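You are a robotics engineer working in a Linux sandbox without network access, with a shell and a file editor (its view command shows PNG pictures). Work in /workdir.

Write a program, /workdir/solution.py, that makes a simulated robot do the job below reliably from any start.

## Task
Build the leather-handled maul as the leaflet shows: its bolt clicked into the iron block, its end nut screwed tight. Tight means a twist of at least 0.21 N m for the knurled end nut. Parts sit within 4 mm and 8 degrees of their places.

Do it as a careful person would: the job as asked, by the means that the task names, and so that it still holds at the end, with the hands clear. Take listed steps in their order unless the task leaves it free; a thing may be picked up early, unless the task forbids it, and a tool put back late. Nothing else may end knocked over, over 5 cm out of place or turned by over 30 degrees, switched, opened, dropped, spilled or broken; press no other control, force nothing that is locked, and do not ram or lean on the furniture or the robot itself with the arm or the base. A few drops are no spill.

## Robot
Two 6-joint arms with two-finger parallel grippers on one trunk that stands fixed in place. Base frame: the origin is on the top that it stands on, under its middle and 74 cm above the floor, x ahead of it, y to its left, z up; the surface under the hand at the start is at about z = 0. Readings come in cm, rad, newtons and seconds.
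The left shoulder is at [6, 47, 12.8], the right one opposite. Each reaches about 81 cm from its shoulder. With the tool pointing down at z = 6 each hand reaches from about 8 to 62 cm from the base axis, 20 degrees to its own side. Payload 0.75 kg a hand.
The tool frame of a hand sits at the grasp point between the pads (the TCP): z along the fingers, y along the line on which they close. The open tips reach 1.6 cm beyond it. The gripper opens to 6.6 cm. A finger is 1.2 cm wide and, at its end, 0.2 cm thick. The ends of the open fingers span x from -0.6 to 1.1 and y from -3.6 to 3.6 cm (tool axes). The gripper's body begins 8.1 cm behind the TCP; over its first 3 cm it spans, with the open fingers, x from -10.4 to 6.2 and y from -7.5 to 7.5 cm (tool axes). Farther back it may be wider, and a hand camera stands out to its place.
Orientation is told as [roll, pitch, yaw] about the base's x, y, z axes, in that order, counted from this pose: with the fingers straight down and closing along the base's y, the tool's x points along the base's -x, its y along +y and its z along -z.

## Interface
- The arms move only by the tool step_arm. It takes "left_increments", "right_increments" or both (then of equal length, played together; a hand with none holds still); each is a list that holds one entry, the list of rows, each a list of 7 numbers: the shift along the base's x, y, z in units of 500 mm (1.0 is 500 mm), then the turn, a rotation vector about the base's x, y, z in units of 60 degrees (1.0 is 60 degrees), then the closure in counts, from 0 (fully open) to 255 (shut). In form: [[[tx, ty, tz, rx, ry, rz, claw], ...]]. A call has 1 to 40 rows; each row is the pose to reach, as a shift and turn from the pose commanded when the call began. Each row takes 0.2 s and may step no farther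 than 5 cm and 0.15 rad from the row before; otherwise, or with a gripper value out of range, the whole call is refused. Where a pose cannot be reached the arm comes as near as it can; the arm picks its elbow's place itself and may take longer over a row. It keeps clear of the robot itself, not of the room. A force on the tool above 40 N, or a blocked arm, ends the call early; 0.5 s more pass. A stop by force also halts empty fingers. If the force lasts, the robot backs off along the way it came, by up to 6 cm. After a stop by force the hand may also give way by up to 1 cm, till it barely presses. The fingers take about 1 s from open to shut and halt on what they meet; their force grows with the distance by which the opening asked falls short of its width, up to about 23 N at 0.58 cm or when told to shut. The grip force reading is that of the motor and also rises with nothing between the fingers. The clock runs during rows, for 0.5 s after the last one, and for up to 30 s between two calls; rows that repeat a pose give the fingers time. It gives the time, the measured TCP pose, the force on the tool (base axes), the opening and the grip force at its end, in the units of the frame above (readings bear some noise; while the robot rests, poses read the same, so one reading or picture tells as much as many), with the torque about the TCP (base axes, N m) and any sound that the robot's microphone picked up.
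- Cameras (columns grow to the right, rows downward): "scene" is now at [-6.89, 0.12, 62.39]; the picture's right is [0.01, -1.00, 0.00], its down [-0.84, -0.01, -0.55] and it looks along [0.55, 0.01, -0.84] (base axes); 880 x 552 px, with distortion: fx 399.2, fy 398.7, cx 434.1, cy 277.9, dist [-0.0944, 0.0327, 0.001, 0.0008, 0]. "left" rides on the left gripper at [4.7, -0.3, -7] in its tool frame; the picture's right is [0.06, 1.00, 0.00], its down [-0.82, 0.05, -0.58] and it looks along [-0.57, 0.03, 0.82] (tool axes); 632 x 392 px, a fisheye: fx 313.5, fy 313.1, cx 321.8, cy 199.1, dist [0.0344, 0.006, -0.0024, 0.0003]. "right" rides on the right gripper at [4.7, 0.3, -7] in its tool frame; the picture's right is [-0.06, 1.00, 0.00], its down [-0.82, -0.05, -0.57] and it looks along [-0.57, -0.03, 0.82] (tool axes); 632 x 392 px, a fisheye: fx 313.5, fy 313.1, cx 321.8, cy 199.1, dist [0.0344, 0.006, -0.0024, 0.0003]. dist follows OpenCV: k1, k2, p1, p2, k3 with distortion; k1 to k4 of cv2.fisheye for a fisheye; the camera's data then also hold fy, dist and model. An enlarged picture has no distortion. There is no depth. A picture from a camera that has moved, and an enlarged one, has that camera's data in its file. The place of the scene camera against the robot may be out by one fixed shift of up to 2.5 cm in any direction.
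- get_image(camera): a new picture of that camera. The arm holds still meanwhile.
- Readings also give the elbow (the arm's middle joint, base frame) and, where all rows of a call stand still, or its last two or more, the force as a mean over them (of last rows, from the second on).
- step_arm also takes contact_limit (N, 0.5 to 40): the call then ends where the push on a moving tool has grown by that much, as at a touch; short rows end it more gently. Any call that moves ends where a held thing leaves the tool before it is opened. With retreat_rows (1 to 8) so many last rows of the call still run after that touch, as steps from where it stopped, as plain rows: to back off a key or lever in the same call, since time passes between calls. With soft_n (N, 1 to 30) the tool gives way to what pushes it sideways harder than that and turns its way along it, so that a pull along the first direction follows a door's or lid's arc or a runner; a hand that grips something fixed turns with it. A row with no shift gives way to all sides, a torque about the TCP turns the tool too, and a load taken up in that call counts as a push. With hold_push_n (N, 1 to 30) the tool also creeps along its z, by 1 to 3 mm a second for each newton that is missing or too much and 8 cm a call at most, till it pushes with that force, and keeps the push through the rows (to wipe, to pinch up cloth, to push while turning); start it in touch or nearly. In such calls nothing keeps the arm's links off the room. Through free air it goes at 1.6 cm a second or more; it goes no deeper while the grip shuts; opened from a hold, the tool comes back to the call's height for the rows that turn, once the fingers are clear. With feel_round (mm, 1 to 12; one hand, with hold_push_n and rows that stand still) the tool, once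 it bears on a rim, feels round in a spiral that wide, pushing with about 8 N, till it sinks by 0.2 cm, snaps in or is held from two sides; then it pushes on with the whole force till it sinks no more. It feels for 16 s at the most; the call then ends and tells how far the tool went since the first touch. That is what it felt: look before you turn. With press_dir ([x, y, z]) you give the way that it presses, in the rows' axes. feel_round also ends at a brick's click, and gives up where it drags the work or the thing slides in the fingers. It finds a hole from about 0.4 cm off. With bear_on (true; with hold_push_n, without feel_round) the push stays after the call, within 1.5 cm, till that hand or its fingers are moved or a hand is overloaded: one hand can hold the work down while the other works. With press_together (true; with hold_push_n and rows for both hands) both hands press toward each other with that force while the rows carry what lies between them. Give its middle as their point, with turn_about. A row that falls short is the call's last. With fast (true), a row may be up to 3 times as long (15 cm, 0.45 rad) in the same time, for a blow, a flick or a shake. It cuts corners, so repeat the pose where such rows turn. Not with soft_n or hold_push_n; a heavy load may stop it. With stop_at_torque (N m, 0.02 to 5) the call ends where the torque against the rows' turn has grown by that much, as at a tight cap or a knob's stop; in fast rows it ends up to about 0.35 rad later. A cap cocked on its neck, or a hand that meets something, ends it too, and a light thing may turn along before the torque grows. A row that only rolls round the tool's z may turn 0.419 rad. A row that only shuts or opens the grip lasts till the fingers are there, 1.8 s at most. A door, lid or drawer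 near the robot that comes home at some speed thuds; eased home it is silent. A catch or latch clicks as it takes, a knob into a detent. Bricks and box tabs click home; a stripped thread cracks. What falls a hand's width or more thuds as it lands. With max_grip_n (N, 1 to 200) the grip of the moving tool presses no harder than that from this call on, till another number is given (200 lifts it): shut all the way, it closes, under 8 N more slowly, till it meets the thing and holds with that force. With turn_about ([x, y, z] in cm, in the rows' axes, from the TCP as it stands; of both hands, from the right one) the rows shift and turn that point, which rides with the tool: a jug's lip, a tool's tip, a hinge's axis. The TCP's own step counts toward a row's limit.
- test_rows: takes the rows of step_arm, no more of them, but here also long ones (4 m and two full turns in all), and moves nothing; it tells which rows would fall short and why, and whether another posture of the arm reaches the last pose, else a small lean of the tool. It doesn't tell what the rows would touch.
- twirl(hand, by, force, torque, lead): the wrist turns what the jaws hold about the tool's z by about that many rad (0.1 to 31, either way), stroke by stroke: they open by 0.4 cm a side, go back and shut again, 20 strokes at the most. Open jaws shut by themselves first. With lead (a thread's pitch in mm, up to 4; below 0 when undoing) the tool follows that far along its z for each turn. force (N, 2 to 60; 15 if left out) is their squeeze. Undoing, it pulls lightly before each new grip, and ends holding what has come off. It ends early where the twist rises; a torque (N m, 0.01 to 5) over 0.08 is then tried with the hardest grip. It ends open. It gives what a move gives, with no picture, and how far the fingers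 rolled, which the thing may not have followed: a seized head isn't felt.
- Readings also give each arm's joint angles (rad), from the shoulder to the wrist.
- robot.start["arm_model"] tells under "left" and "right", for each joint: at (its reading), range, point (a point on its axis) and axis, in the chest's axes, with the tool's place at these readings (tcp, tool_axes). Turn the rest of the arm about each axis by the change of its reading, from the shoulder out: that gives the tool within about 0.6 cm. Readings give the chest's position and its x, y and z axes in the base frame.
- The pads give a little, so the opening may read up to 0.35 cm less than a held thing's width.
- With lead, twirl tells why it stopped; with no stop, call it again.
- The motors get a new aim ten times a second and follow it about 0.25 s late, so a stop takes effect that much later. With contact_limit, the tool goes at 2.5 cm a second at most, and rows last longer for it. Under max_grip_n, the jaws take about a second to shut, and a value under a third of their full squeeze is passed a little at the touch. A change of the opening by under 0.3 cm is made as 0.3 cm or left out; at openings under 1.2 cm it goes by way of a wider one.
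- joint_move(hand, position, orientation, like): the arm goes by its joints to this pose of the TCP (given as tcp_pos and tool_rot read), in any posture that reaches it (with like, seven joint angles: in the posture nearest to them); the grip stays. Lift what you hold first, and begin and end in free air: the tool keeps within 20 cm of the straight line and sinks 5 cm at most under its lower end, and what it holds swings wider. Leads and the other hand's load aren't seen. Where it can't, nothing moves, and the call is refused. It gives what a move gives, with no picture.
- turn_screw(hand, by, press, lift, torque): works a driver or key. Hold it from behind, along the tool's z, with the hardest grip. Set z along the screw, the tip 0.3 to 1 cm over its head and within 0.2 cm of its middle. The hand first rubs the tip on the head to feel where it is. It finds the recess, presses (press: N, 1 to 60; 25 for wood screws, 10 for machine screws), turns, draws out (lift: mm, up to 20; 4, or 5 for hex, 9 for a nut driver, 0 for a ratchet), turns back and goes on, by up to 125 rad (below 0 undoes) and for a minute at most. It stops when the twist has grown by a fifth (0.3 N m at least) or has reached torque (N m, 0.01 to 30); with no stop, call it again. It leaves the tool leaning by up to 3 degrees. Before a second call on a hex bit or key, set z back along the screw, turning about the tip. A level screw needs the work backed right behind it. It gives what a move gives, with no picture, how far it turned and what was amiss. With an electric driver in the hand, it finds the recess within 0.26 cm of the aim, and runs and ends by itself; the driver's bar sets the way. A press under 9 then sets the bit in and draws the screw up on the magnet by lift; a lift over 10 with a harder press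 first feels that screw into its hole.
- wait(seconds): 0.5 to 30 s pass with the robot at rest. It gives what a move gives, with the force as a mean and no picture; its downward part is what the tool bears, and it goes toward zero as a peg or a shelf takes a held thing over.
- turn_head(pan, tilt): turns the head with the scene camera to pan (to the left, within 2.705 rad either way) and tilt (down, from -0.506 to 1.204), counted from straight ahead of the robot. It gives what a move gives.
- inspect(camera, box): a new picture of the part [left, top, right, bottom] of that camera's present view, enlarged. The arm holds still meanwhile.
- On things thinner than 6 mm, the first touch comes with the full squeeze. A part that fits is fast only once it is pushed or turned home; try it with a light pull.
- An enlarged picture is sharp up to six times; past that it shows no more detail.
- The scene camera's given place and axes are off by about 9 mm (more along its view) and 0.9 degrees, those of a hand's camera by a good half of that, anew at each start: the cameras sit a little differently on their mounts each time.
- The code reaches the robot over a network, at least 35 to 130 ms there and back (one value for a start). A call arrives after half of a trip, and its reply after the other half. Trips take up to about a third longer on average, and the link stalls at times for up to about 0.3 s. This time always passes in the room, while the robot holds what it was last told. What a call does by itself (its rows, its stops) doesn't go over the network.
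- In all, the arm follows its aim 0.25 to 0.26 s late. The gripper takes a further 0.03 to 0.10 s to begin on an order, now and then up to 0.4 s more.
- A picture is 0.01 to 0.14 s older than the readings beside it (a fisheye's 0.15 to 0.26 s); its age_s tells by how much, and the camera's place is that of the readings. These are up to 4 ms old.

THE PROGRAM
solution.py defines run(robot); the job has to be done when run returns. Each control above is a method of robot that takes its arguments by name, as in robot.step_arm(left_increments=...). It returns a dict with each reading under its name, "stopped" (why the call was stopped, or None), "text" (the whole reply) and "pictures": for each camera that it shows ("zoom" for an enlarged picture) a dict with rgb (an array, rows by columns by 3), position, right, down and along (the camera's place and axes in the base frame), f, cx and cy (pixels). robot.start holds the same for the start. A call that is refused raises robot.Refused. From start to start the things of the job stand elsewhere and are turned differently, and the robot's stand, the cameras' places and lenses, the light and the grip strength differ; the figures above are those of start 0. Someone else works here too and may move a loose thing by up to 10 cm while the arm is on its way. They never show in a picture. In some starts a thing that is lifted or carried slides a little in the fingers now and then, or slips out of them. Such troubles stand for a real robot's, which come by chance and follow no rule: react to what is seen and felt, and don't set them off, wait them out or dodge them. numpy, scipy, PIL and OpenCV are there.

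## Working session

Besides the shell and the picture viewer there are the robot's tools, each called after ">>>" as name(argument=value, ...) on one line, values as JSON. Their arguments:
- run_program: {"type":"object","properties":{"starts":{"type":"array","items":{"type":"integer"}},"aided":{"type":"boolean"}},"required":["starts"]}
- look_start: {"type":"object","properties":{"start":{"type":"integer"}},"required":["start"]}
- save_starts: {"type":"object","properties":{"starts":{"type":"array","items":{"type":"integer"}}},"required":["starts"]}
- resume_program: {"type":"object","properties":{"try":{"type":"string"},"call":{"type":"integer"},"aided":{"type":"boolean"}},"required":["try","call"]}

Start 0 reads:
time: 0.0
left_tcp_pos: [32.73, 13.17, 24.92]
left_tool_rot: [0.012, 0.009, -0.005]
left_wrist_force: [0.0, 0.1, 0.3]
left_ft_torque: [0.01, 0.03, 0.02]
left_finger_gap: 6.6
left_finger_force: 0.1
left_joint angles: [0.902, 0.272, 0.0, 1.138, 0.0, 1.747, 0.897]
left_elbow: [14.58, 36.2, 40.1]
right_tcp_pos: [33.29, -11.45, 22.64]
right_tool_rot: [-0.012, 0.01, 0.003]
right_wrist_force: [-0.6, -0.5, -0.4]
right_ft_torque: [0.01, -0.02, -0.02]
right_finger_gap: 6.6
right_finger_force: 0.1
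right_joint angles: [0.915, 0.33, 0.0, 1.127, 0.002, 1.702, 0.911]
right_elbow: [15.39, -34.79, 39.3]
chest position: [-0.0, -0.0, 12.8]
chest axes: [[1.0, -0.0004, 0.0], [0.0004, 1.0, 0.0], [0.0, 0.0, 1.0]]
head pan, tilt: [0.014, 0.99]
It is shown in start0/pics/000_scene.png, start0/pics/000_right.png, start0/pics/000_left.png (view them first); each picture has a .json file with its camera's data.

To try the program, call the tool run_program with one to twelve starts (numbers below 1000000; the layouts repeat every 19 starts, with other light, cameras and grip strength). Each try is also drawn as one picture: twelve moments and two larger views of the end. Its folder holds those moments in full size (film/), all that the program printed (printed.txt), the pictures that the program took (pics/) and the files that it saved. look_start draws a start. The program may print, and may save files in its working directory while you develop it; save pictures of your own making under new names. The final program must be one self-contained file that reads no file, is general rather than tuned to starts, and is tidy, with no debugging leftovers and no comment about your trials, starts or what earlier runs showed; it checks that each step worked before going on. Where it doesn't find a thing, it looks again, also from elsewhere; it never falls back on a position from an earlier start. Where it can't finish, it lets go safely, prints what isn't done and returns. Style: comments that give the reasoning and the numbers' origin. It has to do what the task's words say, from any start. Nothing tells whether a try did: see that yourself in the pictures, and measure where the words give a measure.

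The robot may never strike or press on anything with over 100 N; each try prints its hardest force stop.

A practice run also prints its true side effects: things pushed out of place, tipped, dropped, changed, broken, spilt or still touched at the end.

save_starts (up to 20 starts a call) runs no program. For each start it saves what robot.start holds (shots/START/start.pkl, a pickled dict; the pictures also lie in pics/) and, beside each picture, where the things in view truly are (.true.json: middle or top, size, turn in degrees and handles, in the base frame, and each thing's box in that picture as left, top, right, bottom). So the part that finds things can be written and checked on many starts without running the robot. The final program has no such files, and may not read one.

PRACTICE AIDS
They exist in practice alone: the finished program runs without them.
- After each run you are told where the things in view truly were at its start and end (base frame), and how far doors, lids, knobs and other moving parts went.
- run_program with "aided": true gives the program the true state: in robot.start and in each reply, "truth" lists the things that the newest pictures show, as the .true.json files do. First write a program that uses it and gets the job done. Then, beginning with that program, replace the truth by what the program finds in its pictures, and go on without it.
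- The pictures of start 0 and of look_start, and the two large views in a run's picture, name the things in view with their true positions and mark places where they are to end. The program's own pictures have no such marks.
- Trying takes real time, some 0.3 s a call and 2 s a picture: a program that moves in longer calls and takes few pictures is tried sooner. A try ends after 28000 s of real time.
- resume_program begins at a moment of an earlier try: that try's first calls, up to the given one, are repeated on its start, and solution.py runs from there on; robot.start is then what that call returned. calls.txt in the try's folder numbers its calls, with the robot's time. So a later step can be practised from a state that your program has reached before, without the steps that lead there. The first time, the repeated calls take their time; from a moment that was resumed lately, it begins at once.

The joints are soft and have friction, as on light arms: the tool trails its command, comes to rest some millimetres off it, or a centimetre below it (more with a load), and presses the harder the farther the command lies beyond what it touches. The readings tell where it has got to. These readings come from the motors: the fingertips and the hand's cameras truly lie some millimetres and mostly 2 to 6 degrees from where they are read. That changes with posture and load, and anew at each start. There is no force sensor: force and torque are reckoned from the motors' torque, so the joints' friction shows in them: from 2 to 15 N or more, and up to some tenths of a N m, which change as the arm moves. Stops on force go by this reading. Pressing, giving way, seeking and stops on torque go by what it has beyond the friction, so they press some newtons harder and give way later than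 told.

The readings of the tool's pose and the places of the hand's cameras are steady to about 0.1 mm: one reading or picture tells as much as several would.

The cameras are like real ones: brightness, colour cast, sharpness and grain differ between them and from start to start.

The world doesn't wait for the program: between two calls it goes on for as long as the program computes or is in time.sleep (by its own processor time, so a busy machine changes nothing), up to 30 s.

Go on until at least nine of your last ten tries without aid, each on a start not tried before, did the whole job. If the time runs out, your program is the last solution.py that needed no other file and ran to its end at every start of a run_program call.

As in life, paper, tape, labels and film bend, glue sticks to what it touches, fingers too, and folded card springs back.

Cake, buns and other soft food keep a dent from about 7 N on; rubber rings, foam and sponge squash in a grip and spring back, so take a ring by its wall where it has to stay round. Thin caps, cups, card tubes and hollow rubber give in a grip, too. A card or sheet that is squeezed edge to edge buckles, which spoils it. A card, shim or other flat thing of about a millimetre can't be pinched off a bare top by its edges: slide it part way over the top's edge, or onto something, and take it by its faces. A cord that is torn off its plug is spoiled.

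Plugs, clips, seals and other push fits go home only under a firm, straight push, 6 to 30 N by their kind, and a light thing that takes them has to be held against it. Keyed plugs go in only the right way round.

```bash
cd /workdir; ls -laR . | head -50; cat start0/pics/*.json; nproc; free -g; python3 -c "import cv2, scipy, numpy; print(cv2.__version__, scipy.__version__, numpy.__version__)"; pip list 2>/dev/null
```

```text
.:
total 16
drwxr-xr-x  4 agent agent 4096 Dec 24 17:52 .
drwxr-xr-x 22 root  root  4096 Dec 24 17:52 ..
drwxr-xr-x  2 agent agent 4096 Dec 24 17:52 pics
drwxr-xr-x  3 agent agent 4096 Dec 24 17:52 start0

./pics:
total 8
drwxr-xr-x 2 agent agent 4096 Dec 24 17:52 .
drwxr-xr-x 4 agent agent 4096 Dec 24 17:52 ..

./start0:
total 12
drwxr-xr-x 3 agent agent 4096 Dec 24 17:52 .
drwxr-xr-x 4 agent agent 4096 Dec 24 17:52 ..
drwxr-xr-x 2 agent agent 4096 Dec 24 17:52 pics

./start0/pics:
total 1308
drwxr-xr-x 2 agent agent   4096 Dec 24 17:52 .
drwxr-xr-x 3 agent agent   4096 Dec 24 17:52 ..
-rw-r--r-- 1 agent agent    269 Jan  1  1970 000_left.json
-rw-r--r-- 1 agent agent 344675 Jan  1  1970 000_left.png
-rw-r--r-- 1 agent agent    273 Jan  1  1970 000_right.json
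-rw-r--r-- 1 agent agent 342554 Jan  1  1970 000_right.png
-rw-r--r-- 1 agent agent    270 Jan  1  1970 000_scene.json
-rw-r--r-- 1 agent agent 626555 Jan  1  1970 000_scene.png
{"position": [27.97, 12.85, 32.03], "right": [-0.054, 0.9985, 0.0122], "down": [0.8219, 0.0375, 0.5684], "along": [0.5671, 0.0407, -0.8227], "f": 313.5, "cx": 321.8, "cy": 199.1, "fy": 313.1, "dist": [0.0344, 0.006, -0.0024, 0.0003], "model": "fisheye", "age_s": 0.254}{"position": [28.64, -11.06, 29.66], "right": [0.0569, 0.9983, -0.0137], "down": [0.8229, -0.0391, 0.5669], "along": [0.5653, -0.0435, -0.8237], "f": 313.5, "cx": 321.8, "cy": 199.1, "fy": 313.1, "dist": [0.0344, 0.006, -0.0024, 0.0003], "model": "fisheye", "age_s": 0.179}{"position": [-6.89, 0.12, 62.39], "right": [0.0128, -0.9999, 0.0], "down": [-0.8356, -0.0107, -0.5493], "along": [0.5492, 0.007, -0.8356], "f": 399.2, "cx": 434.1, "cy": 277.9, "fy": 398.7, "dist": [-0.0944, 0.0327, 0.001, 0.0008, 0], "model": "radial", "age_s": 0.022}2
               total        used        free      shared  buff/cache   available
Mem:               3           0           3           0           0           3
Swap:              0           0           0
4.12.0 1.16.1 2.3.5
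```

View /workdir/start0/pics/000_scene.png

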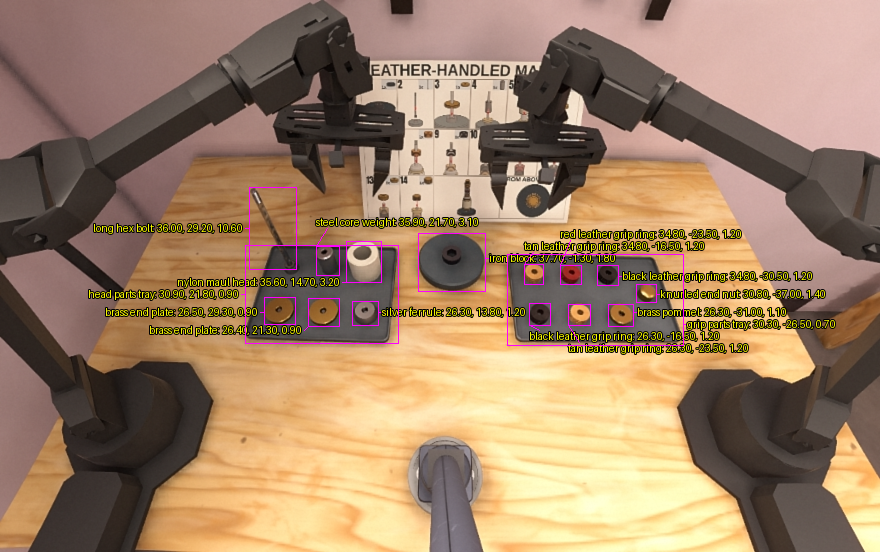

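View /workdir/start0/pics/000_right.png

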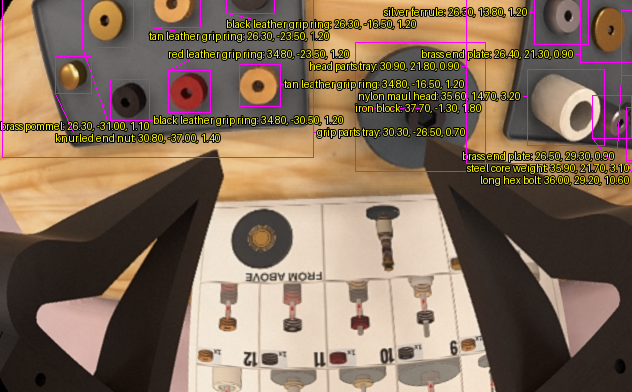

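View /workdir/start0/pics/000_left.png

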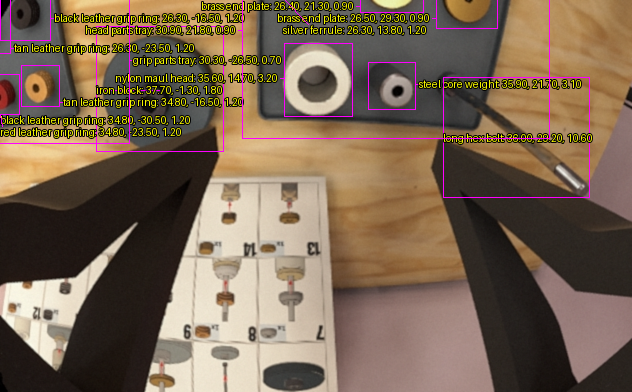

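>>> save_starts(starts=[0,1,2,3,4,5,6,7,8,9,10,11,12,13,14,15,16,17,18])

```text
shots/0: start.pkl, pics/000_scene.true.json, pics/000_right.true.json, pics/000_left.true.json
shots/1: start.pkl, pics/000_scene.true.json, pics/000_right.true.json, pics/000_left.true.json
shots/2: start.pkl, pics/000_scene.true.json, pics/000_right.true.json, pics/000_left.true.json
shots/3: start.pkl, pics/000_scene.true.json, pics/000_right.true.json, pics/000_left.true.json
shots/4: start.pkl, pics/000_scene.true.json, pics/000_right.true.json, pics/000_left.true.json
shots/5: start.pkl, pics/000_scene.true.json, pics/000_right.true.json, pics/000_left.true.json
shots/6: start.pkl, pics/000_scene.true.json, pics/000_right.true.json, pics/000_left.true.json
shots/7: start.pkl, pics/000_scene.true.json, pics/000_right.true.json, pics/000_left.true.json
shots/8: start.pkl, pics/000_scene.true.json, pics/000_right.true.json, pics/000_left.true.json
shots/9: start.pkl, pics/000_scene.true.json, pics/000_right.true.json, pics/000_left.true.json
shots/10: start.pkl, pics/000_scene.true.json, pics/000_right.true.json, pics/000_left.true.json
shots/11: start.pkl, pics/000_scene.true.json, pics/000_right.true.json, pics/000_left.true.json
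shots/12: start.pkl, pics/000_scene.true.json, pics/000_right.true.json, pics/000_left.true.json
shots/13: start.pkl, pics/000_scene.true.json, pics/000_right.true.json, pics/000_left.true.json
shots/14: start.pkl, pics/000_scene.true.json, pics/000_right.true.json, pics/000_left.true.json
shots/15: start.pkl, pics/000_scene.true.json, pics/000_right.true.json, pics/000_left.true.json
shots/16: start.pkl, pics/000_scene.true.json, pics/000_right.true.json, pics/000_left.true.json
shots/17: start.pkl, pics/000_scene.true.json, pics/000_right.true.json, pics/000_left.true.json
shots/18: start.pkl, pics/000_scene.true.json, pics/000_right.true.json, pics/000_left.true.json
```

>>> look_start(start=1)

```text
time: 0.0
left_tcp_pos: [34.39, 7.9, 22.68]
left_tool_rot: [0.012, 0.01, -0.005]
left_wrist_force: [-0.4, -0.6, 0.5]
left_ft_torque: [-0.03, -0.02, 0.02]
left_finger_gap: 6.6
left_finger_force: 0.1
left_joint angles: [0.942, 0.485, 0.0, 0.881, 0.002, 1.791, 0.935]
left_elbow: [17.3, 31.4, 36.61]
right_tcp_pos: [34.5, -23.52, 22.83]
right_tool_rot: [-0.01, 0.01, 0.007]
right_wrist_force: [-0.1, 1.4, 0.0]
right_ft_torque: [0.03, -0.02, 0.0]
right_finger_gap: 6.6
right_finger_force: 0.0
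right_joint angles: [0.689, 0.044, 0.0, 1.518, -0.002, 1.595, 0.682]
right_elbow: [11.61, -42.4, 42.5]
chest position: [0.01, -0.0, 12.82]
chest axes: [[1.0, 0.0, 0.0], [0.0, 1.0, 0.0], [0.0, 0.0, 1.0]]
head pan, tilt: [-0.145, 1.03]
pictures: runs/002_start1/pics/000_scene.png, runs/002_start1/pics/000_right.png, runs/002_start1/pics/000_left.png
```

```bash
cd /workdir; ls -R shots/0 runs; cat shots/0/pics/000_scene.true.json; echo; python3 -c "
import pickle,pprint
d=pickle.load(open('shots/0/start.pkl','rb'))
for k,v in d.items():
    if k=='pictures':
        for c,p in v.items():
            print(c,{a:(b if a!='rgb' else b.shape) for a,b in p.items()})
    else: print(k,repr(v))
"
```

```text
runs:
002_start1

runs/002_start1:
pics

runs/002_start1/pics:
000_left.json
000_left.png
000_right.json
000_right.png
000_scene.json
000_scene.png

shots/0:
pics
start.pkl

shots/0/pics:
000_left.json
000_left.png
000_left.true.json
000_right.json
000_right.png
000_right.true.json
000_scene.json
000_scene.png
000_scene.true.json
{"time_s": 0.0, "things": [{"name": "iron block", "centre": [37.7, -1.3, 1.8], "size": [12.4, 12.4, 3.5], "yaw": 153.0, "tilt": 0, "foot_top_z": [0.0, 3.5], "box": [418, 233, 485, 291]}, {"name": "nylon maul head", "centre": [35.6, 14.7, 3.2], "size": [5.6, 5.6, 5.6], "yaw": -91.0, "tilt": 0, "foot_top_z": [0.4, 6.0], "box": [346, 241, 381, 282]}, {"name": "brass end plate", "centre": [26.5, 29.3, 0.9], "size": [5.2, 5.2, 0.9], "yaw": -91.0, "tilt": 0, "foot_top_z": [0.4, 1.3], "box": [264, 297, 295, 324]}, {"name": "brass end plate", "centre": [26.4, 21.3, 0.9], "size": [5.2, 5.2, 0.9], "yaw": -91.0, "tilt": 0, "foot_top_z": [0.4, 1.3], "box": [308, 298, 339, 326]}, {"name": "silver ferrule", "centre": [26.3, 13.8, 1.2], "size": [4.4, 4.4, 1.5], "yaw":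 -91.0, "tilt": 0, "foot_top_z": [0.4, 1.9], "box": [352, 301, 378, 325]}, {"name": "steel core weight", "centre": [35.9, 21.7, 3.1], "size": [3.1, 3.1, 5.4], "yaw": -91.0, "tilt": 0, "foot_top_z": [0.4, 5.8], "box": [316, 246, 339, 275]}, {"name": "tan leather grip ring", "centre": [34.8, -16.5, 1.2], "size": [3.4, 3.4, 1.6], "yaw": -90.0, "tilt": 0, "foot_top_z": [0.4, 2.0], "box": [524, 264, 543, 284]}, {"name": "black leather grip ring", "centre": [26.3, -16.5, 1.2], "size": [3.4, 3.4, 1.6], "yaw": -90.0, "tilt": 0, "foot_top_z": [0.4, 2.0], "box": [529, 303, 550, 325]}, {"name": "black leather grip ring", "centre": [34.8, -30.5, 1.2], "size": [3.4, 3.4, 1.6], "yaw": -90.0, "tilt": 0, "foot_top_z": [0.4, 2.0], "box": [597, 265, 618, 285]}, {"name": "red leather grip ring", "centre": [34.8, -23.5, 1.2], "size": [3.4, 3.4, 1.6], "yaw": -90.0, "tilt": 0, "foot_top_z": [0.4, 2.0], "box": [560, 265, 581, 284]}, {"name": "tan leather grip ring", "centre": [26.3, -23.5, 1.2], "size": [3.4, 3.4, 1.6], "yaw": -90.0, "tilt": 0, "foot_top_z": [0.4, 2.0], "box": [568, 304, 590, 325]}, {"name": "brass pommel", "centre": [26.3, -31.0, 1.1], "size": [4.0, 4.0, 1.3], "yaw": -90.0, "tilt": 0, "foot_top_z": [0.4, 1.7], "box": [608, 304, 633, 326]}, {"name": "long hex bolt", "centre": [36.0, 29.2, 10.6], "size": [1.7, 2.0, 20.5], "yaw": -91.0, "tilt": 0, "foot_top_z": [0.4, 20.9], "box": [249, 187, 296, 269]}, {"name": "knurled end nut", "centre": [30.8, -37.0, 1.4], "size": [2.9, 2.9, 1.9], "yaw": -90.0, "tilt": 0, "foot_top_z": [0.4, 2.3], "box": [636, 284, 656, 302]}, {"name": "head parts tray", "centre": [30.9, 21.8, 0.9], "size": [25.0, 20.0, 1.7], "yaw": -91.0, "tilt": 0, "foot_top_z": [0.0, 1.7], "box": [245, 245, 398, 343]}, {"name": "grip parts tray", "centre": [30.3, -26.5, 0.7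], "size": [29.0, 18.0, 1.3], "yaw": -90.0, "tilt": 0, "foot_top_z": [0.0, 1.3], "box": [507, 254, 683, 345]}]}
stopped None
text 'time: 0.0\nleft_tcp_pos: [32.73, 13.17, 24.92]\nleft_tool_rot: [0.012, 0.009, -0.005]\nleft_wrist_force: [0.0, 0.1, 0.3]\nleft_ft_torque: [0.01, 0.03, 0.02]\nleft_finger_gap: 6.6\nleft_finger_force: 0.1\nleft_joint angles: [0.902, 0.272, 0.0, 1.138, 0.0, 1.747, 0.897]\nleft_elbow: [14.58, 36.2, 40.1]\nright_tcp_pos: [33.29, -11.45, 22.64]\nright_tool_rot: [-0.012, 0.01, 0.003]\nright_wrist_force: [-0.6, -0.5, -0.4]\nright_ft_torque: [0.01, -0.02, -0.02]\nright_finger_gap: 6.6\nright_finger_force: 0.1\nright_joint angles: [0.915, 0.33, 0.0, 1.127, 0.002, 1.702, 0.911]\nright_elbow: [15.39, -34.79, 39.3]\nchest position: [-0.0, -0.0, 12.8]\nchest axes: [[1.0, -0.0004, 0.0], [0.0004, 1.0, 0.0], [0.0, 0.0, 1.0]]\nhead pan, tilt: [0.014, 0.99]'
time 0.0
left_tcp_pos [32.73, 13.17, 24.92]
left_tool_rot [0.012, 0.009, -0.005]
left_wrist_force [0.0, 0.1, 0.3]
left_ft_torque [0.01, 0.03, 0.02]
left_finger_gap 6.6
left_finger_force 0.1
left_joint angles [0.902, 0.272, 0.0, 1.138, 0.0, 1.747, 0.897]
left_elbow [14.58, 36.2, 40.1]
right_tcp_pos [33.29, -11.45, 22.64]
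right_tool_rot [-0.012, 0.01, 0.003]
right_wrist_force [-0.6, -0.5, -0.4]
right_ft_torque [0.01, -0.02, -0.02]
right_finger_gap 6.6
right_finger_force 0.1
right_joint angles [0.915, 0.33, 0.0, 1.127, 0.002, 1.702, 0.911]
right_elbow [15.39, -34.79, 39.3]
chest position [-0.0, -0.0, 12.8]
chest axes [[1.0, -0.0004, 0.0], [0.0004, 1.0, 0.0], [0.0, 0.0, 1.0]]
head pan, tilt [0.014, 0.99]
scene {'position': array([-6.89,  0.12, 62.39]), 'right': array([ 0.0128, -0.9999,  0.    ]), 'down': array([-0.8356, -0.0107, -0.5493]), 'along': array([ 0.5492,  0.007 , -0.8356]), 'f': 399.2, 'cx': 434.1, 'cy': 277.9, 'fy': 398.7, 'dist': array([-0.0944,  0.0327,  0.001 ,  0.0008,  0.    ]), 'model': 'radial', 'age_s': 0.022, 'rgb': (552, 880, 3)}
right {'position': array([ 28.64, -11.06,  29.66]), 'right': array([ 0.0569,  0.9983, -0.0137]), 'down': array([ 0.8229, -0.0391,  0.5669]), 'along': array([ 0.5653, -0.0435, -0.8237]), 'f': 313.5, 'cx': 321.8, 'cy': 199.1, 'fy': 313.1, 'dist': array([ 0.0344,  0.006 , -0.0024,  0.0003]), 'model': 'fisheye', 'age_s': 0.179, 'rgb': (392, 632, 3)}
left {'position': array([27.97, 12.85, 32.03]), 'right': array([-0.054 ,  0.9985,  0.0122]), 'down': array([0.8219, 0.0375, 0.5684]), 'along': array([ 0.5671,  0.0407, -0.8227]), 'f': 313.5, 'cx': 321.8, 'cy': 199.1, 'fy': 313.1, 'dist': array([ 0.0344,  0.006 , -0.0024,  0.0003]), 'model': 'fisheye', 'age_s': 0.254, 'rgb': (392, 632, 3)}
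arm_model {'left': {'at': [0.90286, 0.27157, 0.0, 1.13865, -0.00035, 1.7469, 0.89745], 'range': [[-3.05433, 3.05433], [-1.81514, 1.22173], [0.0, 0.0], [0.03491, 3.10669], [-3.05433, 3.05433], [-1.8326, 2.19911], [-3.05433, 3.05433]], 'point': [[6.0, 47.0, -4.8], [6.0, 47.0, 0.0], [6.0, 47.0, 0.0], [14.54, 36.18, 27.31], [26.77, 20.68, 30.5], [32.88, 12.93, 32.1], [32.78, 13.06, 21.63]], 'axis': [[0.0, 0.0, -1.0], [0.7851, 0.6194, 0.0], [0.0, 0.0, 0.0], [0.7851, 0.6194, 0.0], [-0.6114, 0.775, -0.1598], [0.785, 0.6194, 0.0003], [0.0094, -0.0123, 0.9999]], 'slides': [False, False, False, False, False, False, False], 'tcp': [32.7, 13.18, 12.13], 'tool_axes': [[-1.0, 0.0044, 0.0086], [0.0045, 0.9999, 0.0123], [-0.0086, 0.0123, -0.9999]]}, 'right': {'at': [0.91508, 0.33022, 0.0, 1.12731, 0.0014, 1.701, 0.91071], 'range': [[-3.05433, 3.05433], [-1.81514, 1.22173], [0.0, 0.0], [0.03491, 3.10669], [-3.05433, 3.05433], [-1.8326, 2.19911], [-3.05433, 3.05433]], 'point': [[6.0, -47.0, -4.8], [6.0, -47.0, 0.0], [6.0, -47.0, 0.0], [15.37, -34.82, 26.45], [27.48, -19.07, 28.71], [33.54, -11.2, 29.84], [33.42, -11.33, 19.37]], 'axis': [[0.0, 0.0, 1.0], [-0.7926, 0.6097, 0.0], [0.0, 0.0, 0.0], [-0.7926, 0.6097, 0.0], [0.6058, 0.7876, 0.1129], [-0.7927, 0.6096, 0.0014], [-0.0116, -0.0127, -0.9999]], 'slides': [False, False, False, False, False, False, False], 'tcp': [33.32, -11.45, 9.87], 'tool_axes': [[-0.9999, -0.0036, 0.0108], [-0.0038, 0.9999, -0.0127], [-0.0108, -0.0127, -0.9999]]}}
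```

View /workdir/runs/002_start1/pics/000_scene.png

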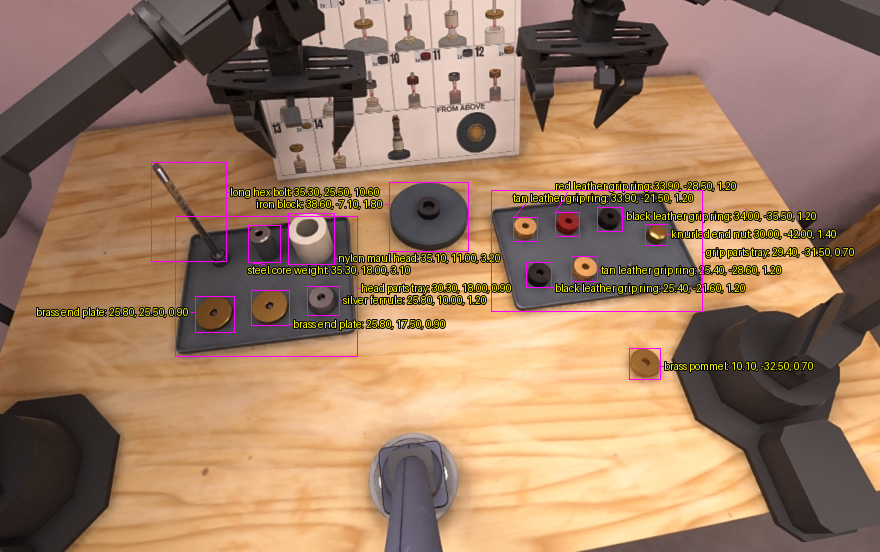

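```bash
cd /workdir; mkdir -p tmp; python3 -c "
import json,pickle,numpy as np
from PIL import Image
for s in range(19):
    d=pickle.load(open(f'shots/{s}/start.pkl','rb'))
    print('---',s,d['left_tcp_pos'],d['right_tcp_pos'],d['head pan, tilt'],d['chest position'], d['pictures']['scene']['position'],d['pictures']['scene']['f'])
    seen={}
    for c in ['scene','left','right']:
        t=json.load(open(f'shots/{s}/pics/000_{c}.true.json'))
        for th in t['things']:
            seen[(th['name'],tuple(th['centre']))]=th
    print('; '.join(f\"{k[0].replace(' leather grip ring','').replace('brass ','')} {k[1]} y{v['yaw']:.0f} t{v['tilt']}\" for k,v in seen.items()))
ims=[Image.fromarray(pickle.load(open(f'shots/{s}/start.pkl','rb'))['pictures']['scene']['rgb']) for s in range(19)]
for k in range(0,19,6):
    W=Image.new('RGB',(880*2,552*3))
    for i,im in enumerate(ims[k:k+6]): W.paste(im,((i%2)*880,(i//2)*552))
    W.save(f'tmp/all{k}.png')
"
```

```text
--- 0 [32.73, 13.17, 24.92] [33.29, -11.45, 22.64] [0.014, 0.99] [-0.0, -0.0, 12.8] [-6.89  0.12 62.39] 399.2
iron block (37.7, -1.3, 1.8) y153 t0; nylon maul head (35.6, 14.7, 3.2) y-91 t0; end plate (26.5, 29.3, 0.9) y-91 t0; end plate (26.4, 21.3, 0.9) y-91 t0; silver ferrule (26.3, 13.8, 1.2) y-91 t0; steel core weight (35.9, 21.7, 3.1) y-91 t0; tan (34.8, -16.5, 1.2) y-90 t0; black (26.3, -16.5, 1.2) y-90 t0; black (34.8, -30.5, 1.2) y-90 t0; red (34.8, -23.5, 1.2) y-90 t0; tan (26.3, -23.5, 1.2) y-90 t0; pommel (26.3, -31.0, 1.1) y-90 t0; long hex bolt (36.0, 29.2, 10.6) y-91 t0; knurled end nut (30.8, -37.0, 1.4) y-90 t0; head parts tray (30.9, 21.8, 0.9) y-91 t0; grip parts tray (30.3, -26.5, 0.7) y-90 t0
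--- 1 [34.39, 7.9, 22.68] [34.5, -23.52, 22.83] [-0.145, 1.03] [0.01, -0.0, 12.82] [-7.37 -1.25 62.03] 464.7
iron block (38.6, -7.1, 1.8) y-109 t0; nylon maul head (35.1, 11.0, 3.2) y-90 t0; end plate (25.8, 25.5, 0.9) y-90 t0; end plate (25.8, 17.5, 0.9) y-90 t0; silver ferrule (25.8, 10.0, 1.2) y-90 t0; steel core weight (35.3, 18.0, 3.1) y-90 t0; tan (33.9, -21.5, 1.2) y-90 t0; black (25.4, -21.6, 1.2) y-90 t0; black (34.0, -35.5, 1.2) y-90 t0; red (33.9, -28.5, 1.2) y-90 t0; tan (25.4, -28.6, 1.2) y-90 t0; pommel (10.1, -32.5, 0.7) y-36 t0; long hex bolt (35.3, 25.5, 10.6) y-90 t0; knurled end nut (30.0, -42.0, 1.4) y-90 t0; grip parts tray (29.4, -31.5, 0.7) y-90 t0; head parts tray (30.3, 18.0, 0.9) y-90 t0
--- 2 [36.03, 21.02, 22.76] [34.34, -7.85, 22.61] [0.171, 0.876] [-0.0, 0.01, 12.8] [-6.05  1.73 63.48] 386.0
iron block (36.3, 1.4, 1.8) y-89 t0; nylon maul head (35.1, 16.0, 3.2) y-90 t0; end plate (25.8, 30.5, 0.9) y-90 t0; end plate (25.8, 22.5, 0.9) y-90 t0; silver ferrule (25.8, 15.0, 1.2) y-90 t0; steel core weight (35.3, 23.0, 3.1) y-90 t0; tan (34.8, -16.5, 1.2) y-90 t0; black (26.3, -16.5, 1.2) y-90 t0; black (34.8, -30.5, 1.2) y-90 t0; red (34.8, -23.5, 1.2) y-90 t0; tan (26.3, -23.5, 1.2) y-90 t0; pommel (13.3, -34.3, 0.7) y-6 t0; long hex bolt (35.3, 30.5, 10.6) y-90 t0; knurled end nut (30.8, -37.0, 1.4) y-90 t0; head parts tray (30.3, 23.0, 0.9) y-90 t0; leaflet (56.9, -1.9, 13.3) y-93 t0
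--- 3 [38.01, 28.84, 25.21] [28.87, -1.16, 22.58] [0.295, 1.201] [0.0, -0.0, 12.79] [-9.34  2.03 60.7 ] 359.0
iron block (25.8, 4.4, 1.8) y18 t0; nylon maul head (25.1, 21.0, 3.2) y-90 t0; end plate (15.8, 35.5, 0.9) y-90 t0; end plate (15.8, 27.5, 0.9) y-90 t0; silver ferrule (15.8, 20.0, 1.2) y-90 t0; steel core weight (25.3, 28.0, 3.1) y-90 t0; tan (24.8, -11.5, 1.2) y-90 t0; black (16.3, -11.5, 1.2) y-90 t0; black (24.8, -25.5, 1.2) y-90 t0; red (24.8, -18.5, 1.2) y-90 t0; tan (16.3, -18.5, 1.2) y-90 t0; pommel (5.9, -26.4, 0.7) y68 t0; long hex bolt (25.3, 35.5, 10.6) y-90 t0; knurled end nut (20.8, -32.0, 1.4) y-90 t0; leaflet (47.3, 14.1, 13.3) y-83 t0; head parts tray (20.3, 28.0, 0.9) y-90 t0
--- 4 [34.04, 9.13, 22.65] [38.74, -25.93, 22.77] [-0.035, 0.922] [0.0, -0.01, 12.81] [-6.28 -0.34 63.04] 432.8
iron block (24.2, -8.3, 1.8) y-89 t0; nylon maul head (30.1, 11.0, 3.2) y-90 t0; end plate (20.8, 25.5, 0.9) y-90 t0; end plate (20.8, 17.5, 0.9) y-90 t0; silver ferrule (20.8, 10.0, 1.2) y-90 t0; steel core weight (30.3, 18.0, 3.1) y-90 t0; tan (29.8, -21.5, 1.2) y-90 t0; black (21.3, -21.5, 1.2) y-90 t0; black (29.8, -35.5, 1.2) y-90 t0; red (29.8, -28.5, 1.2) y-90 t0; tan (21.3, -28.5, 1.2) y-90 t0; pommel (21.3, -36.0, 1.1) y-90 t0; long hex bolt (30.3, 25.5, 10.6) y-90 t0; knurled end nut (25.8, -42.0, 1.4) y-90 t0; leaflet (53.6, 5.0, 13.3) y-92 t0; head parts tray (25.3, 18.0, 0.9) y-90 t0
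--- 5 [34.66, 6.44, 22.58] [31.1, -16.65, 22.77] [-0.098, 1.023] [-0.02, 0.01, 12.81] [-7.24 -0.86 62.1 ] 492.4
iron block (31.7, -7.0, 1.8) y103 t0; nylon maul head (30.1, 11.0, 3.2) y-90 t0; end plate (20.8, 25.5, 0.9) y-90 t0; end plate (20.8, 17.5, 0.9) y-90 t0; silver ferrule (20.8, 10.0, 1.2) y-90 t0; steel core weight (30.3, 18.0, 3.1) y-90 t0; tan (29.2, -21.4, 1.2) y-93 t0; black (20.8, -20.9, 1.2) y-93 t0; black (28.4, -35.4, 1.2) y-93 t0; red (28.8, -28.4, 1.2) y-93 t0; tan (20.3, -27.9, 1.2) y-93 t0; pommel (19.9, -35.4, 1.1) y-93 t0; long hex bolt (30.3, 25.5, 10.6) y-90 t0; knurled end nut (24.0, -41.7, 1.4) y-93 t0; leaflet (51.9, 2.8, 13.3) y-90 t0; head parts tray (25.3, 18.0, 0.9) y-90 t0
--- 6 [34.91, 5.0, 22.87] [30.24, -28.93, 33.55] [-0.241, 1.07] [-0.02, -0.01, 12.79] [-7.91 -1.98 61.69] 391.1
iron block (32.3, -10.6, 1.8) y8 t0; nylon maul head (30.1, 6.0, 3.2) y-90 t0; end plate (20.8, 20.5, 0.9) y-90 t0; end plate (20.8, 12.5, 0.9) y-90 t0; silver ferrule (20.8, 5.0, 1.2) y-90 t0; steel core weight (30.3, 13.0, 3.1) y-90 t0; tan (29.8, -26.5, 1.2) y-90 t0; black (21.3, -26.5, 1.2) y-90 t0; black (29.8, -40.5, 1.2) y-90 t0; red (29.8, -33.5, 1.2) y-90 t0; tan (21.3, -33.5, 1.2) y-90 t0; pommel (21.3, -41.0, 1.1) y-90 t0; long hex bolt (30.3, 20.5, 10.6) y-90 t0; knurled end nut (25.8, -47.0, 1.4) y-90 t0; leaflet (53.2, -5.5, 13.3) y-94 t0; head parts tray (25.3, 13.0, 0.9) y-90 t0
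--- 7 [33.24, 11.78, 22.75] [35.85, -21.32, 22.79] [0.003, 0.96] [-0.0, 0.01, 12.79] [-6.630e+00  4.000e-02  6.266e+01] 418.9
iron block (28.5, -6.5, 1.8) y156 t0; nylon maul head (30.1, 11.0, 3.2) y-90 t0; end plate (20.8, 25.5, 0.9) y-90 t0; end plate (20.8, 17.5, 0.9) y-90 t0; silver ferrule (20.8, 10.0, 1.2) y-90 t0; steel core weight (30.3, 18.0, 3.1) y-90 t0; tan (30.0, -21.6, 1.2) y-91 t0; black (21.5, -21.4, 1.2) y-91 t0; black (29.7, -35.6, 1.2) y-91 t0; red (29.8, -28.6, 1.2) y-91 t0; tan (21.4, -28.4, 1.2) y-91 t0; pommel (21.2, -35.9, 1.1) y-91 t0; long hex bolt (30.3, 25.5, 10.6) y-90 t0; knurled end nut (25.6, -42.0, 1.4) y-91 t0; head parts tray (25.3, 18.0, 0.9) y-90 t0; leaflet (52.2, -6.2, 13.3) y-88 t0
--- 8 [34.8, 23.16, 25.95] [32.89, -12.54, 22.73] [-0.021, 1.168] [0.01, 0.01, 12.79] [-8.69 -0.14 60.92] 372.4
iron block (28.2, 0.8, 1.8) y102 t0; nylon maul head (25.1, 16.0, 3.2) y-90 t0; end plate (15.8, 30.5, 0.9) y-90 t0; end plate (15.8, 22.5, 0.9) y-90 t0; silver ferrule (15.8, 15.0, 1.2) y-90 t0; steel core weight (25.3, 23.0, 3.1) y-90 t0; tan (24.8, -16.5, 1.2) y-90 t0; black (16.3, -16.5, 1.2) y-90 t0; black (24.8, -30.5, 1.2) y-90 t0; red (24.8, -23.5, 1.2) y-90 t0; tan (16.3, -23.5, 1.2) y-90 t0; pommel (-0.3, -29.8, 0.7) y-127 t0; long hex bolt (25.3, 30.5, 10.6) y-90 t0; knurled end nut (20.8, -37.0, 1.4) y-90 t0; leaflet (50.0, -14.1, 13.3) y-91 t0; grip parts tray (20.3, -26.5, 0.7) y-90 t0
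--- 9 [29.1, 20.08, 27.22] [28.78, -2.25, 22.59] [0.087, 1.134] [0.0, -0.02, 12.79] [-8.37  0.67 61.18] 375.1
iron block (33.2, 7.1, 1.8) y-2 t0; nylon maul head (30.8, 21.0, 3.2) y-90 t0; end plate (21.4, 35.5, 0.9) y-90 t0; end plate (21.5, 27.5, 0.9) y-90 t0; silver ferrule (21.5, 20.0, 1.2) y-90 t0; steel core weight (31.0, 28.0, 3.1) y-90 t0; tan (31.5, -12.7, 1.2) y-95 t0; black (23.0, -12.1, 1.2) y-95 t0; black (30.4, -26.7, 1.2) y-95 t0; red (30.9, -19.7, 1.2) y-95 t0; tan (22.4, -19.0, 1.2) y-95 t0; pommel (21.8, -26.5, 1.1) y-95 t0; long hex bolt (30.9, 35.5, 10.6) y-90 t0; knurled end nut (25.9, -32.9, 1.4) y-95 t0; leaflet (52.3, 2.8, 13.3) y-93 t0; head parts tray (26.0, 28.0, 0.9) y-90 t0
--- 10 [38.16, 23.63, 22.74] [33.01, -12.48, 22.69] [-0.091, 0.986] [-0.01, -0.0, 12.79] [-6.9  -0.82 62.42] 441.7
iron block (36.0, 1.4, 1.8) y-89 t0; nylon maul head (40.4, 16.1, 3.2) y-90 t0; end plate (31.2, 30.6, 0.9) y-90 t0; end plate (31.1, 22.6, 0.9) y-90 t0; silver ferrule (31.1, 15.1, 1.2) y-90 t0; steel core weight (40.6, 23.1, 3.1) y-90 t0; tan (39.7, -17.4, 1.2) y-94 t0; black (31.2, -16.8, 1.2) y-94 t0; black (38.7, -31.4, 1.2) y-94 t0; red (39.2, -24.4, 1.2) y-94 t0; tan (30.7, -23.8, 1.2) y-94 t0; pommel (30.2, -31.3, 1.1) y-94 t0; long hex bolt (40.7, 30.6, 10.6) y-90 t0; knurled end nut (34.3, -37.6, 1.4) y-94 t0; head parts tray (35.6, 23.1, 0.9) y-90 t0; grip parts tray (34.5, -27.1, 0.7) y-94 t0
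--- 11 [34.15, 8.74, 22.62] [36.55, -19.95, 22.8] [-0.152, 0.963] [-0.01, -0.0, 12.83] [-6.76 -1.4  62.63] 422.3
iron block (33.3, -6.0, 1.8) y142 t0; nylon maul head (35.1, 11.0, 3.2) y-90 t0; end plate (25.8, 25.5, 0.9) y-90 t0; end plate (25.8, 17.5, 0.9) y-90 t0; silver ferrule (25.8, 10.0, 1.2) y-90 t0; steel core weight (35.3, 18.0, 3.1) y-90 t0; tan (34.8, -21.5, 1.2) y-90 t0; black (26.3, -21.5, 1.2) y-90 t0; black (34.8, -35.5, 1.2) y-90 t0; red (34.8, -28.5, 1.2) y-90 t0; tan (26.3, -28.5, 1.2) y-90 t0; pommel (12.6, -34.1, 0.7) y35 t0; long hex bolt (35.3, 25.5, 10.6) y-90 t0; knurled end nut (30.8, -42.0, 1.4) y-90 t0; head parts tray (30.3, 18.0, 0.9) y-90 t0; grip parts tray (30.3, -31.5, 0.7) y-90 t0
--- 12 [33.65, 10.44, 22.68] [30.43, -17.89, 28.57] [-0.162, 1.11] [0.01, 0.01, 12.8] [-8.19 -1.27 61.36] 435.9
iron block (26.7, -7.2, 1.8) y-81 t0; nylon maul head (30.1, 11.0, 3.2) y-90 t0; end plate (20.8, 25.5, 0.9) y-90 t0; end plate (20.8, 17.5, 0.9) y-90 t0; silver ferrule (20.8, 10.0, 1.2) y-90 t0; steel core weight (30.3, 18.0, 3.1) y-90 t0; tan (30.4, -22.9, 1.2) y-95 t0; black (21.9, -22.1, 1.2) y-95 t0; black (29.1, -36.8, 1.2) y-95 t0; red (29.8, -29.9, 1.2) y-95 t0; tan (21.3, -29.1, 1.2) y-95 t0; pommel (20.6, -36.6, 1.1) y-95 t0; long hex bolt (30.3, 25.5, 10.6) y-90 t0; knurled end nut (24.5, -42.9, 1.4) y-95 t0; head parts tray (25.3, 18.0, 0.9) y-90 t0; leaflet (50.3, -14.2, 13.3) y-91 t0
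--- 13 [26.79, 10.7, 28.55] [31.86, -15.02, 22.74] [-0.22, 1.201] [-0.0, -0.0, 12.78] [-9.21 -1.51 60.69] 378.8
iron block (27.9, -6.2, 1.8) y-65 t0; nylon maul head (30.1, 11.0, 3.2) y-90 t0; end plate (20.8, 25.5, 0.9) y-90 t0; end plate (20.8, 17.5, 0.9) y-90 t0; silver ferrule (20.8, 10.0, 1.2) y-90 t0; steel core weight (30.3, 18.0, 3.1) y-90 t0; tan (29.8, -21.5, 1.2) y-90 t0; black (21.3, -21.5, 1.2) y-90 t0; black (29.8, -35.5, 1.2) y-90 t0; red (29.8, -28.5, 1.2) y-90 t0; tan (21.3, -28.5, 1.2) y-90 t0; pommel (21.3, -36.0, 1.1) y-90 t0; long hex bolt (30.3, 25.5, 10.6) y-90 t0; knurled end nut (25.8, -42.0, 1.4) y-90 t0; leaflet (52.1, -9.7, 13.3) y-96 t0; grip parts tray (25.3, -31.5, 0.7) y-90 t0
--- 14 [28.05, 6.72, 27.9] [30.46, -17.86, 27.07] [-0.145, 1.011] [-0.0, 0.01, 12.82] [-7.18 -1.29 62.21] 425.8
iron block (32.3, -5.0, 1.8) y160 t0; nylon maul head (30.9, 10.3, 3.2) y-90 t0; end plate (21.5, 24.8, 0.9) y-90 t0; end plate (21.5, 16.8, 0.9) y-90 t0; silver ferrule (21.6, 9.3, 1.2) y-90 t0; steel core weight (31.0, 17.3, 3.1) y-90 t0; tan (29.2, -22.2, 1.2) y-91 t0; black (20.7, -22.1, 1.2) y-91 t0; black (28.9, -36.2, 1.2) y-91 t0; red (29.1, -29.2, 1.2) y-91 t0; tan (20.6, -29.1, 1.2) y-91 t0; pommel (20.4, -36.6, 1.1) y-91 t0; long hex bolt (31.0, 24.8, 10.6) y-90 t0; knurled end nut (24.8, -42.6, 1.4) y-91 t0; leaflet (53.0, -12.0, 13.3) y-89 t0; head parts tray (26.0, 17.3, 0.9) y-90 t0
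--- 15 [34.17, 8.43, 22.63] [31.22, -16.4, 22.83] [-0.183, 1.096] [-0.01, -0.0, 12.79] [-8.08 -1.47 61.47] 381.3
iron block (26.6, -5.8, 1.8) y-85 t0; nylon maul head (30.1, 11.0, 3.2) y-90 t0; end plate (20.8, 25.5, 0.9) y-90 t0; end plate (20.8, 17.5, 0.9) y-90 t0; silver ferrule (20.8, 10.0, 1.2) y-90 t0; steel core weight (30.3, 18.0, 3.1) y-90 t0; tan (30.3, -21.3, 1.2) y-91 t0; black (21.8, -21.2, 1.2) y-91 t0; black (30.0, -35.3, 1.2) y-91 t0; red (30.2, -28.3, 1.2) y-91 t0; tan (21.7, -28.2, 1.2) y-91 t0; pommel (21.5, -35.7, 1.1) y-91 t0; long hex bolt (30.3, 25.5, 10.6) y-90 t0; knurled end nut (25.9, -41.7, 1.4) y-91 t0; leaflet (49.2, 6.2, 13.3) y-85 t0; head parts tray (25.3, 18.0, 0.9) y-90 t0
--- 16 [32.25, 14.32, 24.77] [33.22, -11.9, 22.69] [-0.07, 1.124] [-0.02, 0.01, 12.8] [-8.24 -0.54 61.26] 370.7
iron block (31.8, -3.4, 1.8) y-86 t0; nylon maul head (35.1, 16.0, 3.2) y-90 t0; end plate (25.8, 30.5, 0.9) y-90 t0; end plate (25.8, 22.5, 0.9) y-90 t0; silver ferrule (25.8, 15.0, 1.2) y-90 t0; steel core weight (35.3, 23.0, 3.1) y-90 t0; tan (35.5, -18.0, 1.2) y-92 t0; black (27.0, -17.8, 1.2) y-92 t0; black (35.1, -32.0, 1.2) y-92 t0; red (35.3, -25.0, 1.2) y-92 t0; tan (26.8, -24.8, 1.2) y-92 t0; pommel (15.6, -34.0, 0.7) y-72 t0; long hex bolt (35.3, 30.5, 10.6) y-90 t0; knurled end nut (30.9, -38.4, 1.4) y-92 t0; head parts tray (30.3, 23.0, 0.9) y-90 t0; grip parts tray (30.7, -27.9, 0.7) y-92 t0
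--- 17 [31.24, 16.42, 22.77] [32.54, -13.61, 22.72] [-0.11, 1.134] [-0.02, -0.01, 12.79] [-8.39 -0.83 61.17] 431.8
iron block (25.1, 0.1, 1.8) y-144 t0; nylon maul head (25.1, 16.0, 3.2) y-90 t0; end plate (15.8, 30.5, 0.9) y-90 t0; end plate (15.8, 22.5, 0.9) y-90 t0; silver ferrule (15.8, 15.0, 1.2) y-90 t0; steel core weight (25.3, 23.0, 3.1) y-90 t0; tan (25.6, -17.3, 1.2) y-94 t0; black (17.1, -16.7, 1.2) y-94 t0; black (24.6, -31.3, 1.2) y-94 t0; red (25.1, -24.3, 1.2) y-94 t0; tan (16.6, -23.7, 1.2) y-94 t0; pommel (1.5, -32.6, 0.7) y25 t0; long hex bolt (25.3, 30.5, 10.6) y-90 t0; knurled end nut (20.2, -37.5, 1.4) y-94 t0; leaflet (45.5, 6.3, 13.3) y-89 t0; head parts tray (20.3, 23.0, 0.9) y-90 t0
--- 18 [32.79, 13.01, 24.92] [32.32, -14.24, 22.82] [0.021, 1.08] [-0.01, -0.0, 12.81] [-7.78  0.17 61.6 ] 463.9
iron block (28.3, -0.1, 1.8) y100 t0; nylon maul head (30.1, 16.0, 3.2) y-90 t0; end plate (20.8, 30.5, 0.9) y-90 t0; end plate (20.8, 22.5, 0.9) y-90 t0; silver ferrule (20.8, 15.0, 1.2) y-90 t0; steel core weight (30.3, 23.0, 3.1) y-90 t0; tan (29.8, -16.5, 1.2) y-90 t0; black (21.3, -16.5, 1.2) y-90 t0; black (29.8, -30.5, 1.2) y-90 t0; red (29.8, -23.5, 1.2) y-90 t0; tan (21.3, -23.5, 1.2) y-90 t0; pommel (9.9, -27.9, 0.7) y48 t0; long hex bolt (30.3, 30.5, 10.6) y-90 t0; knurled end nut (25.8, -37.0, 1.4) y-90 t0; grip parts tray (25.3, -26.5, 0.7) y-90 t0; leaflet (55.1, -12.1, 13.3) y-90 t0
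```

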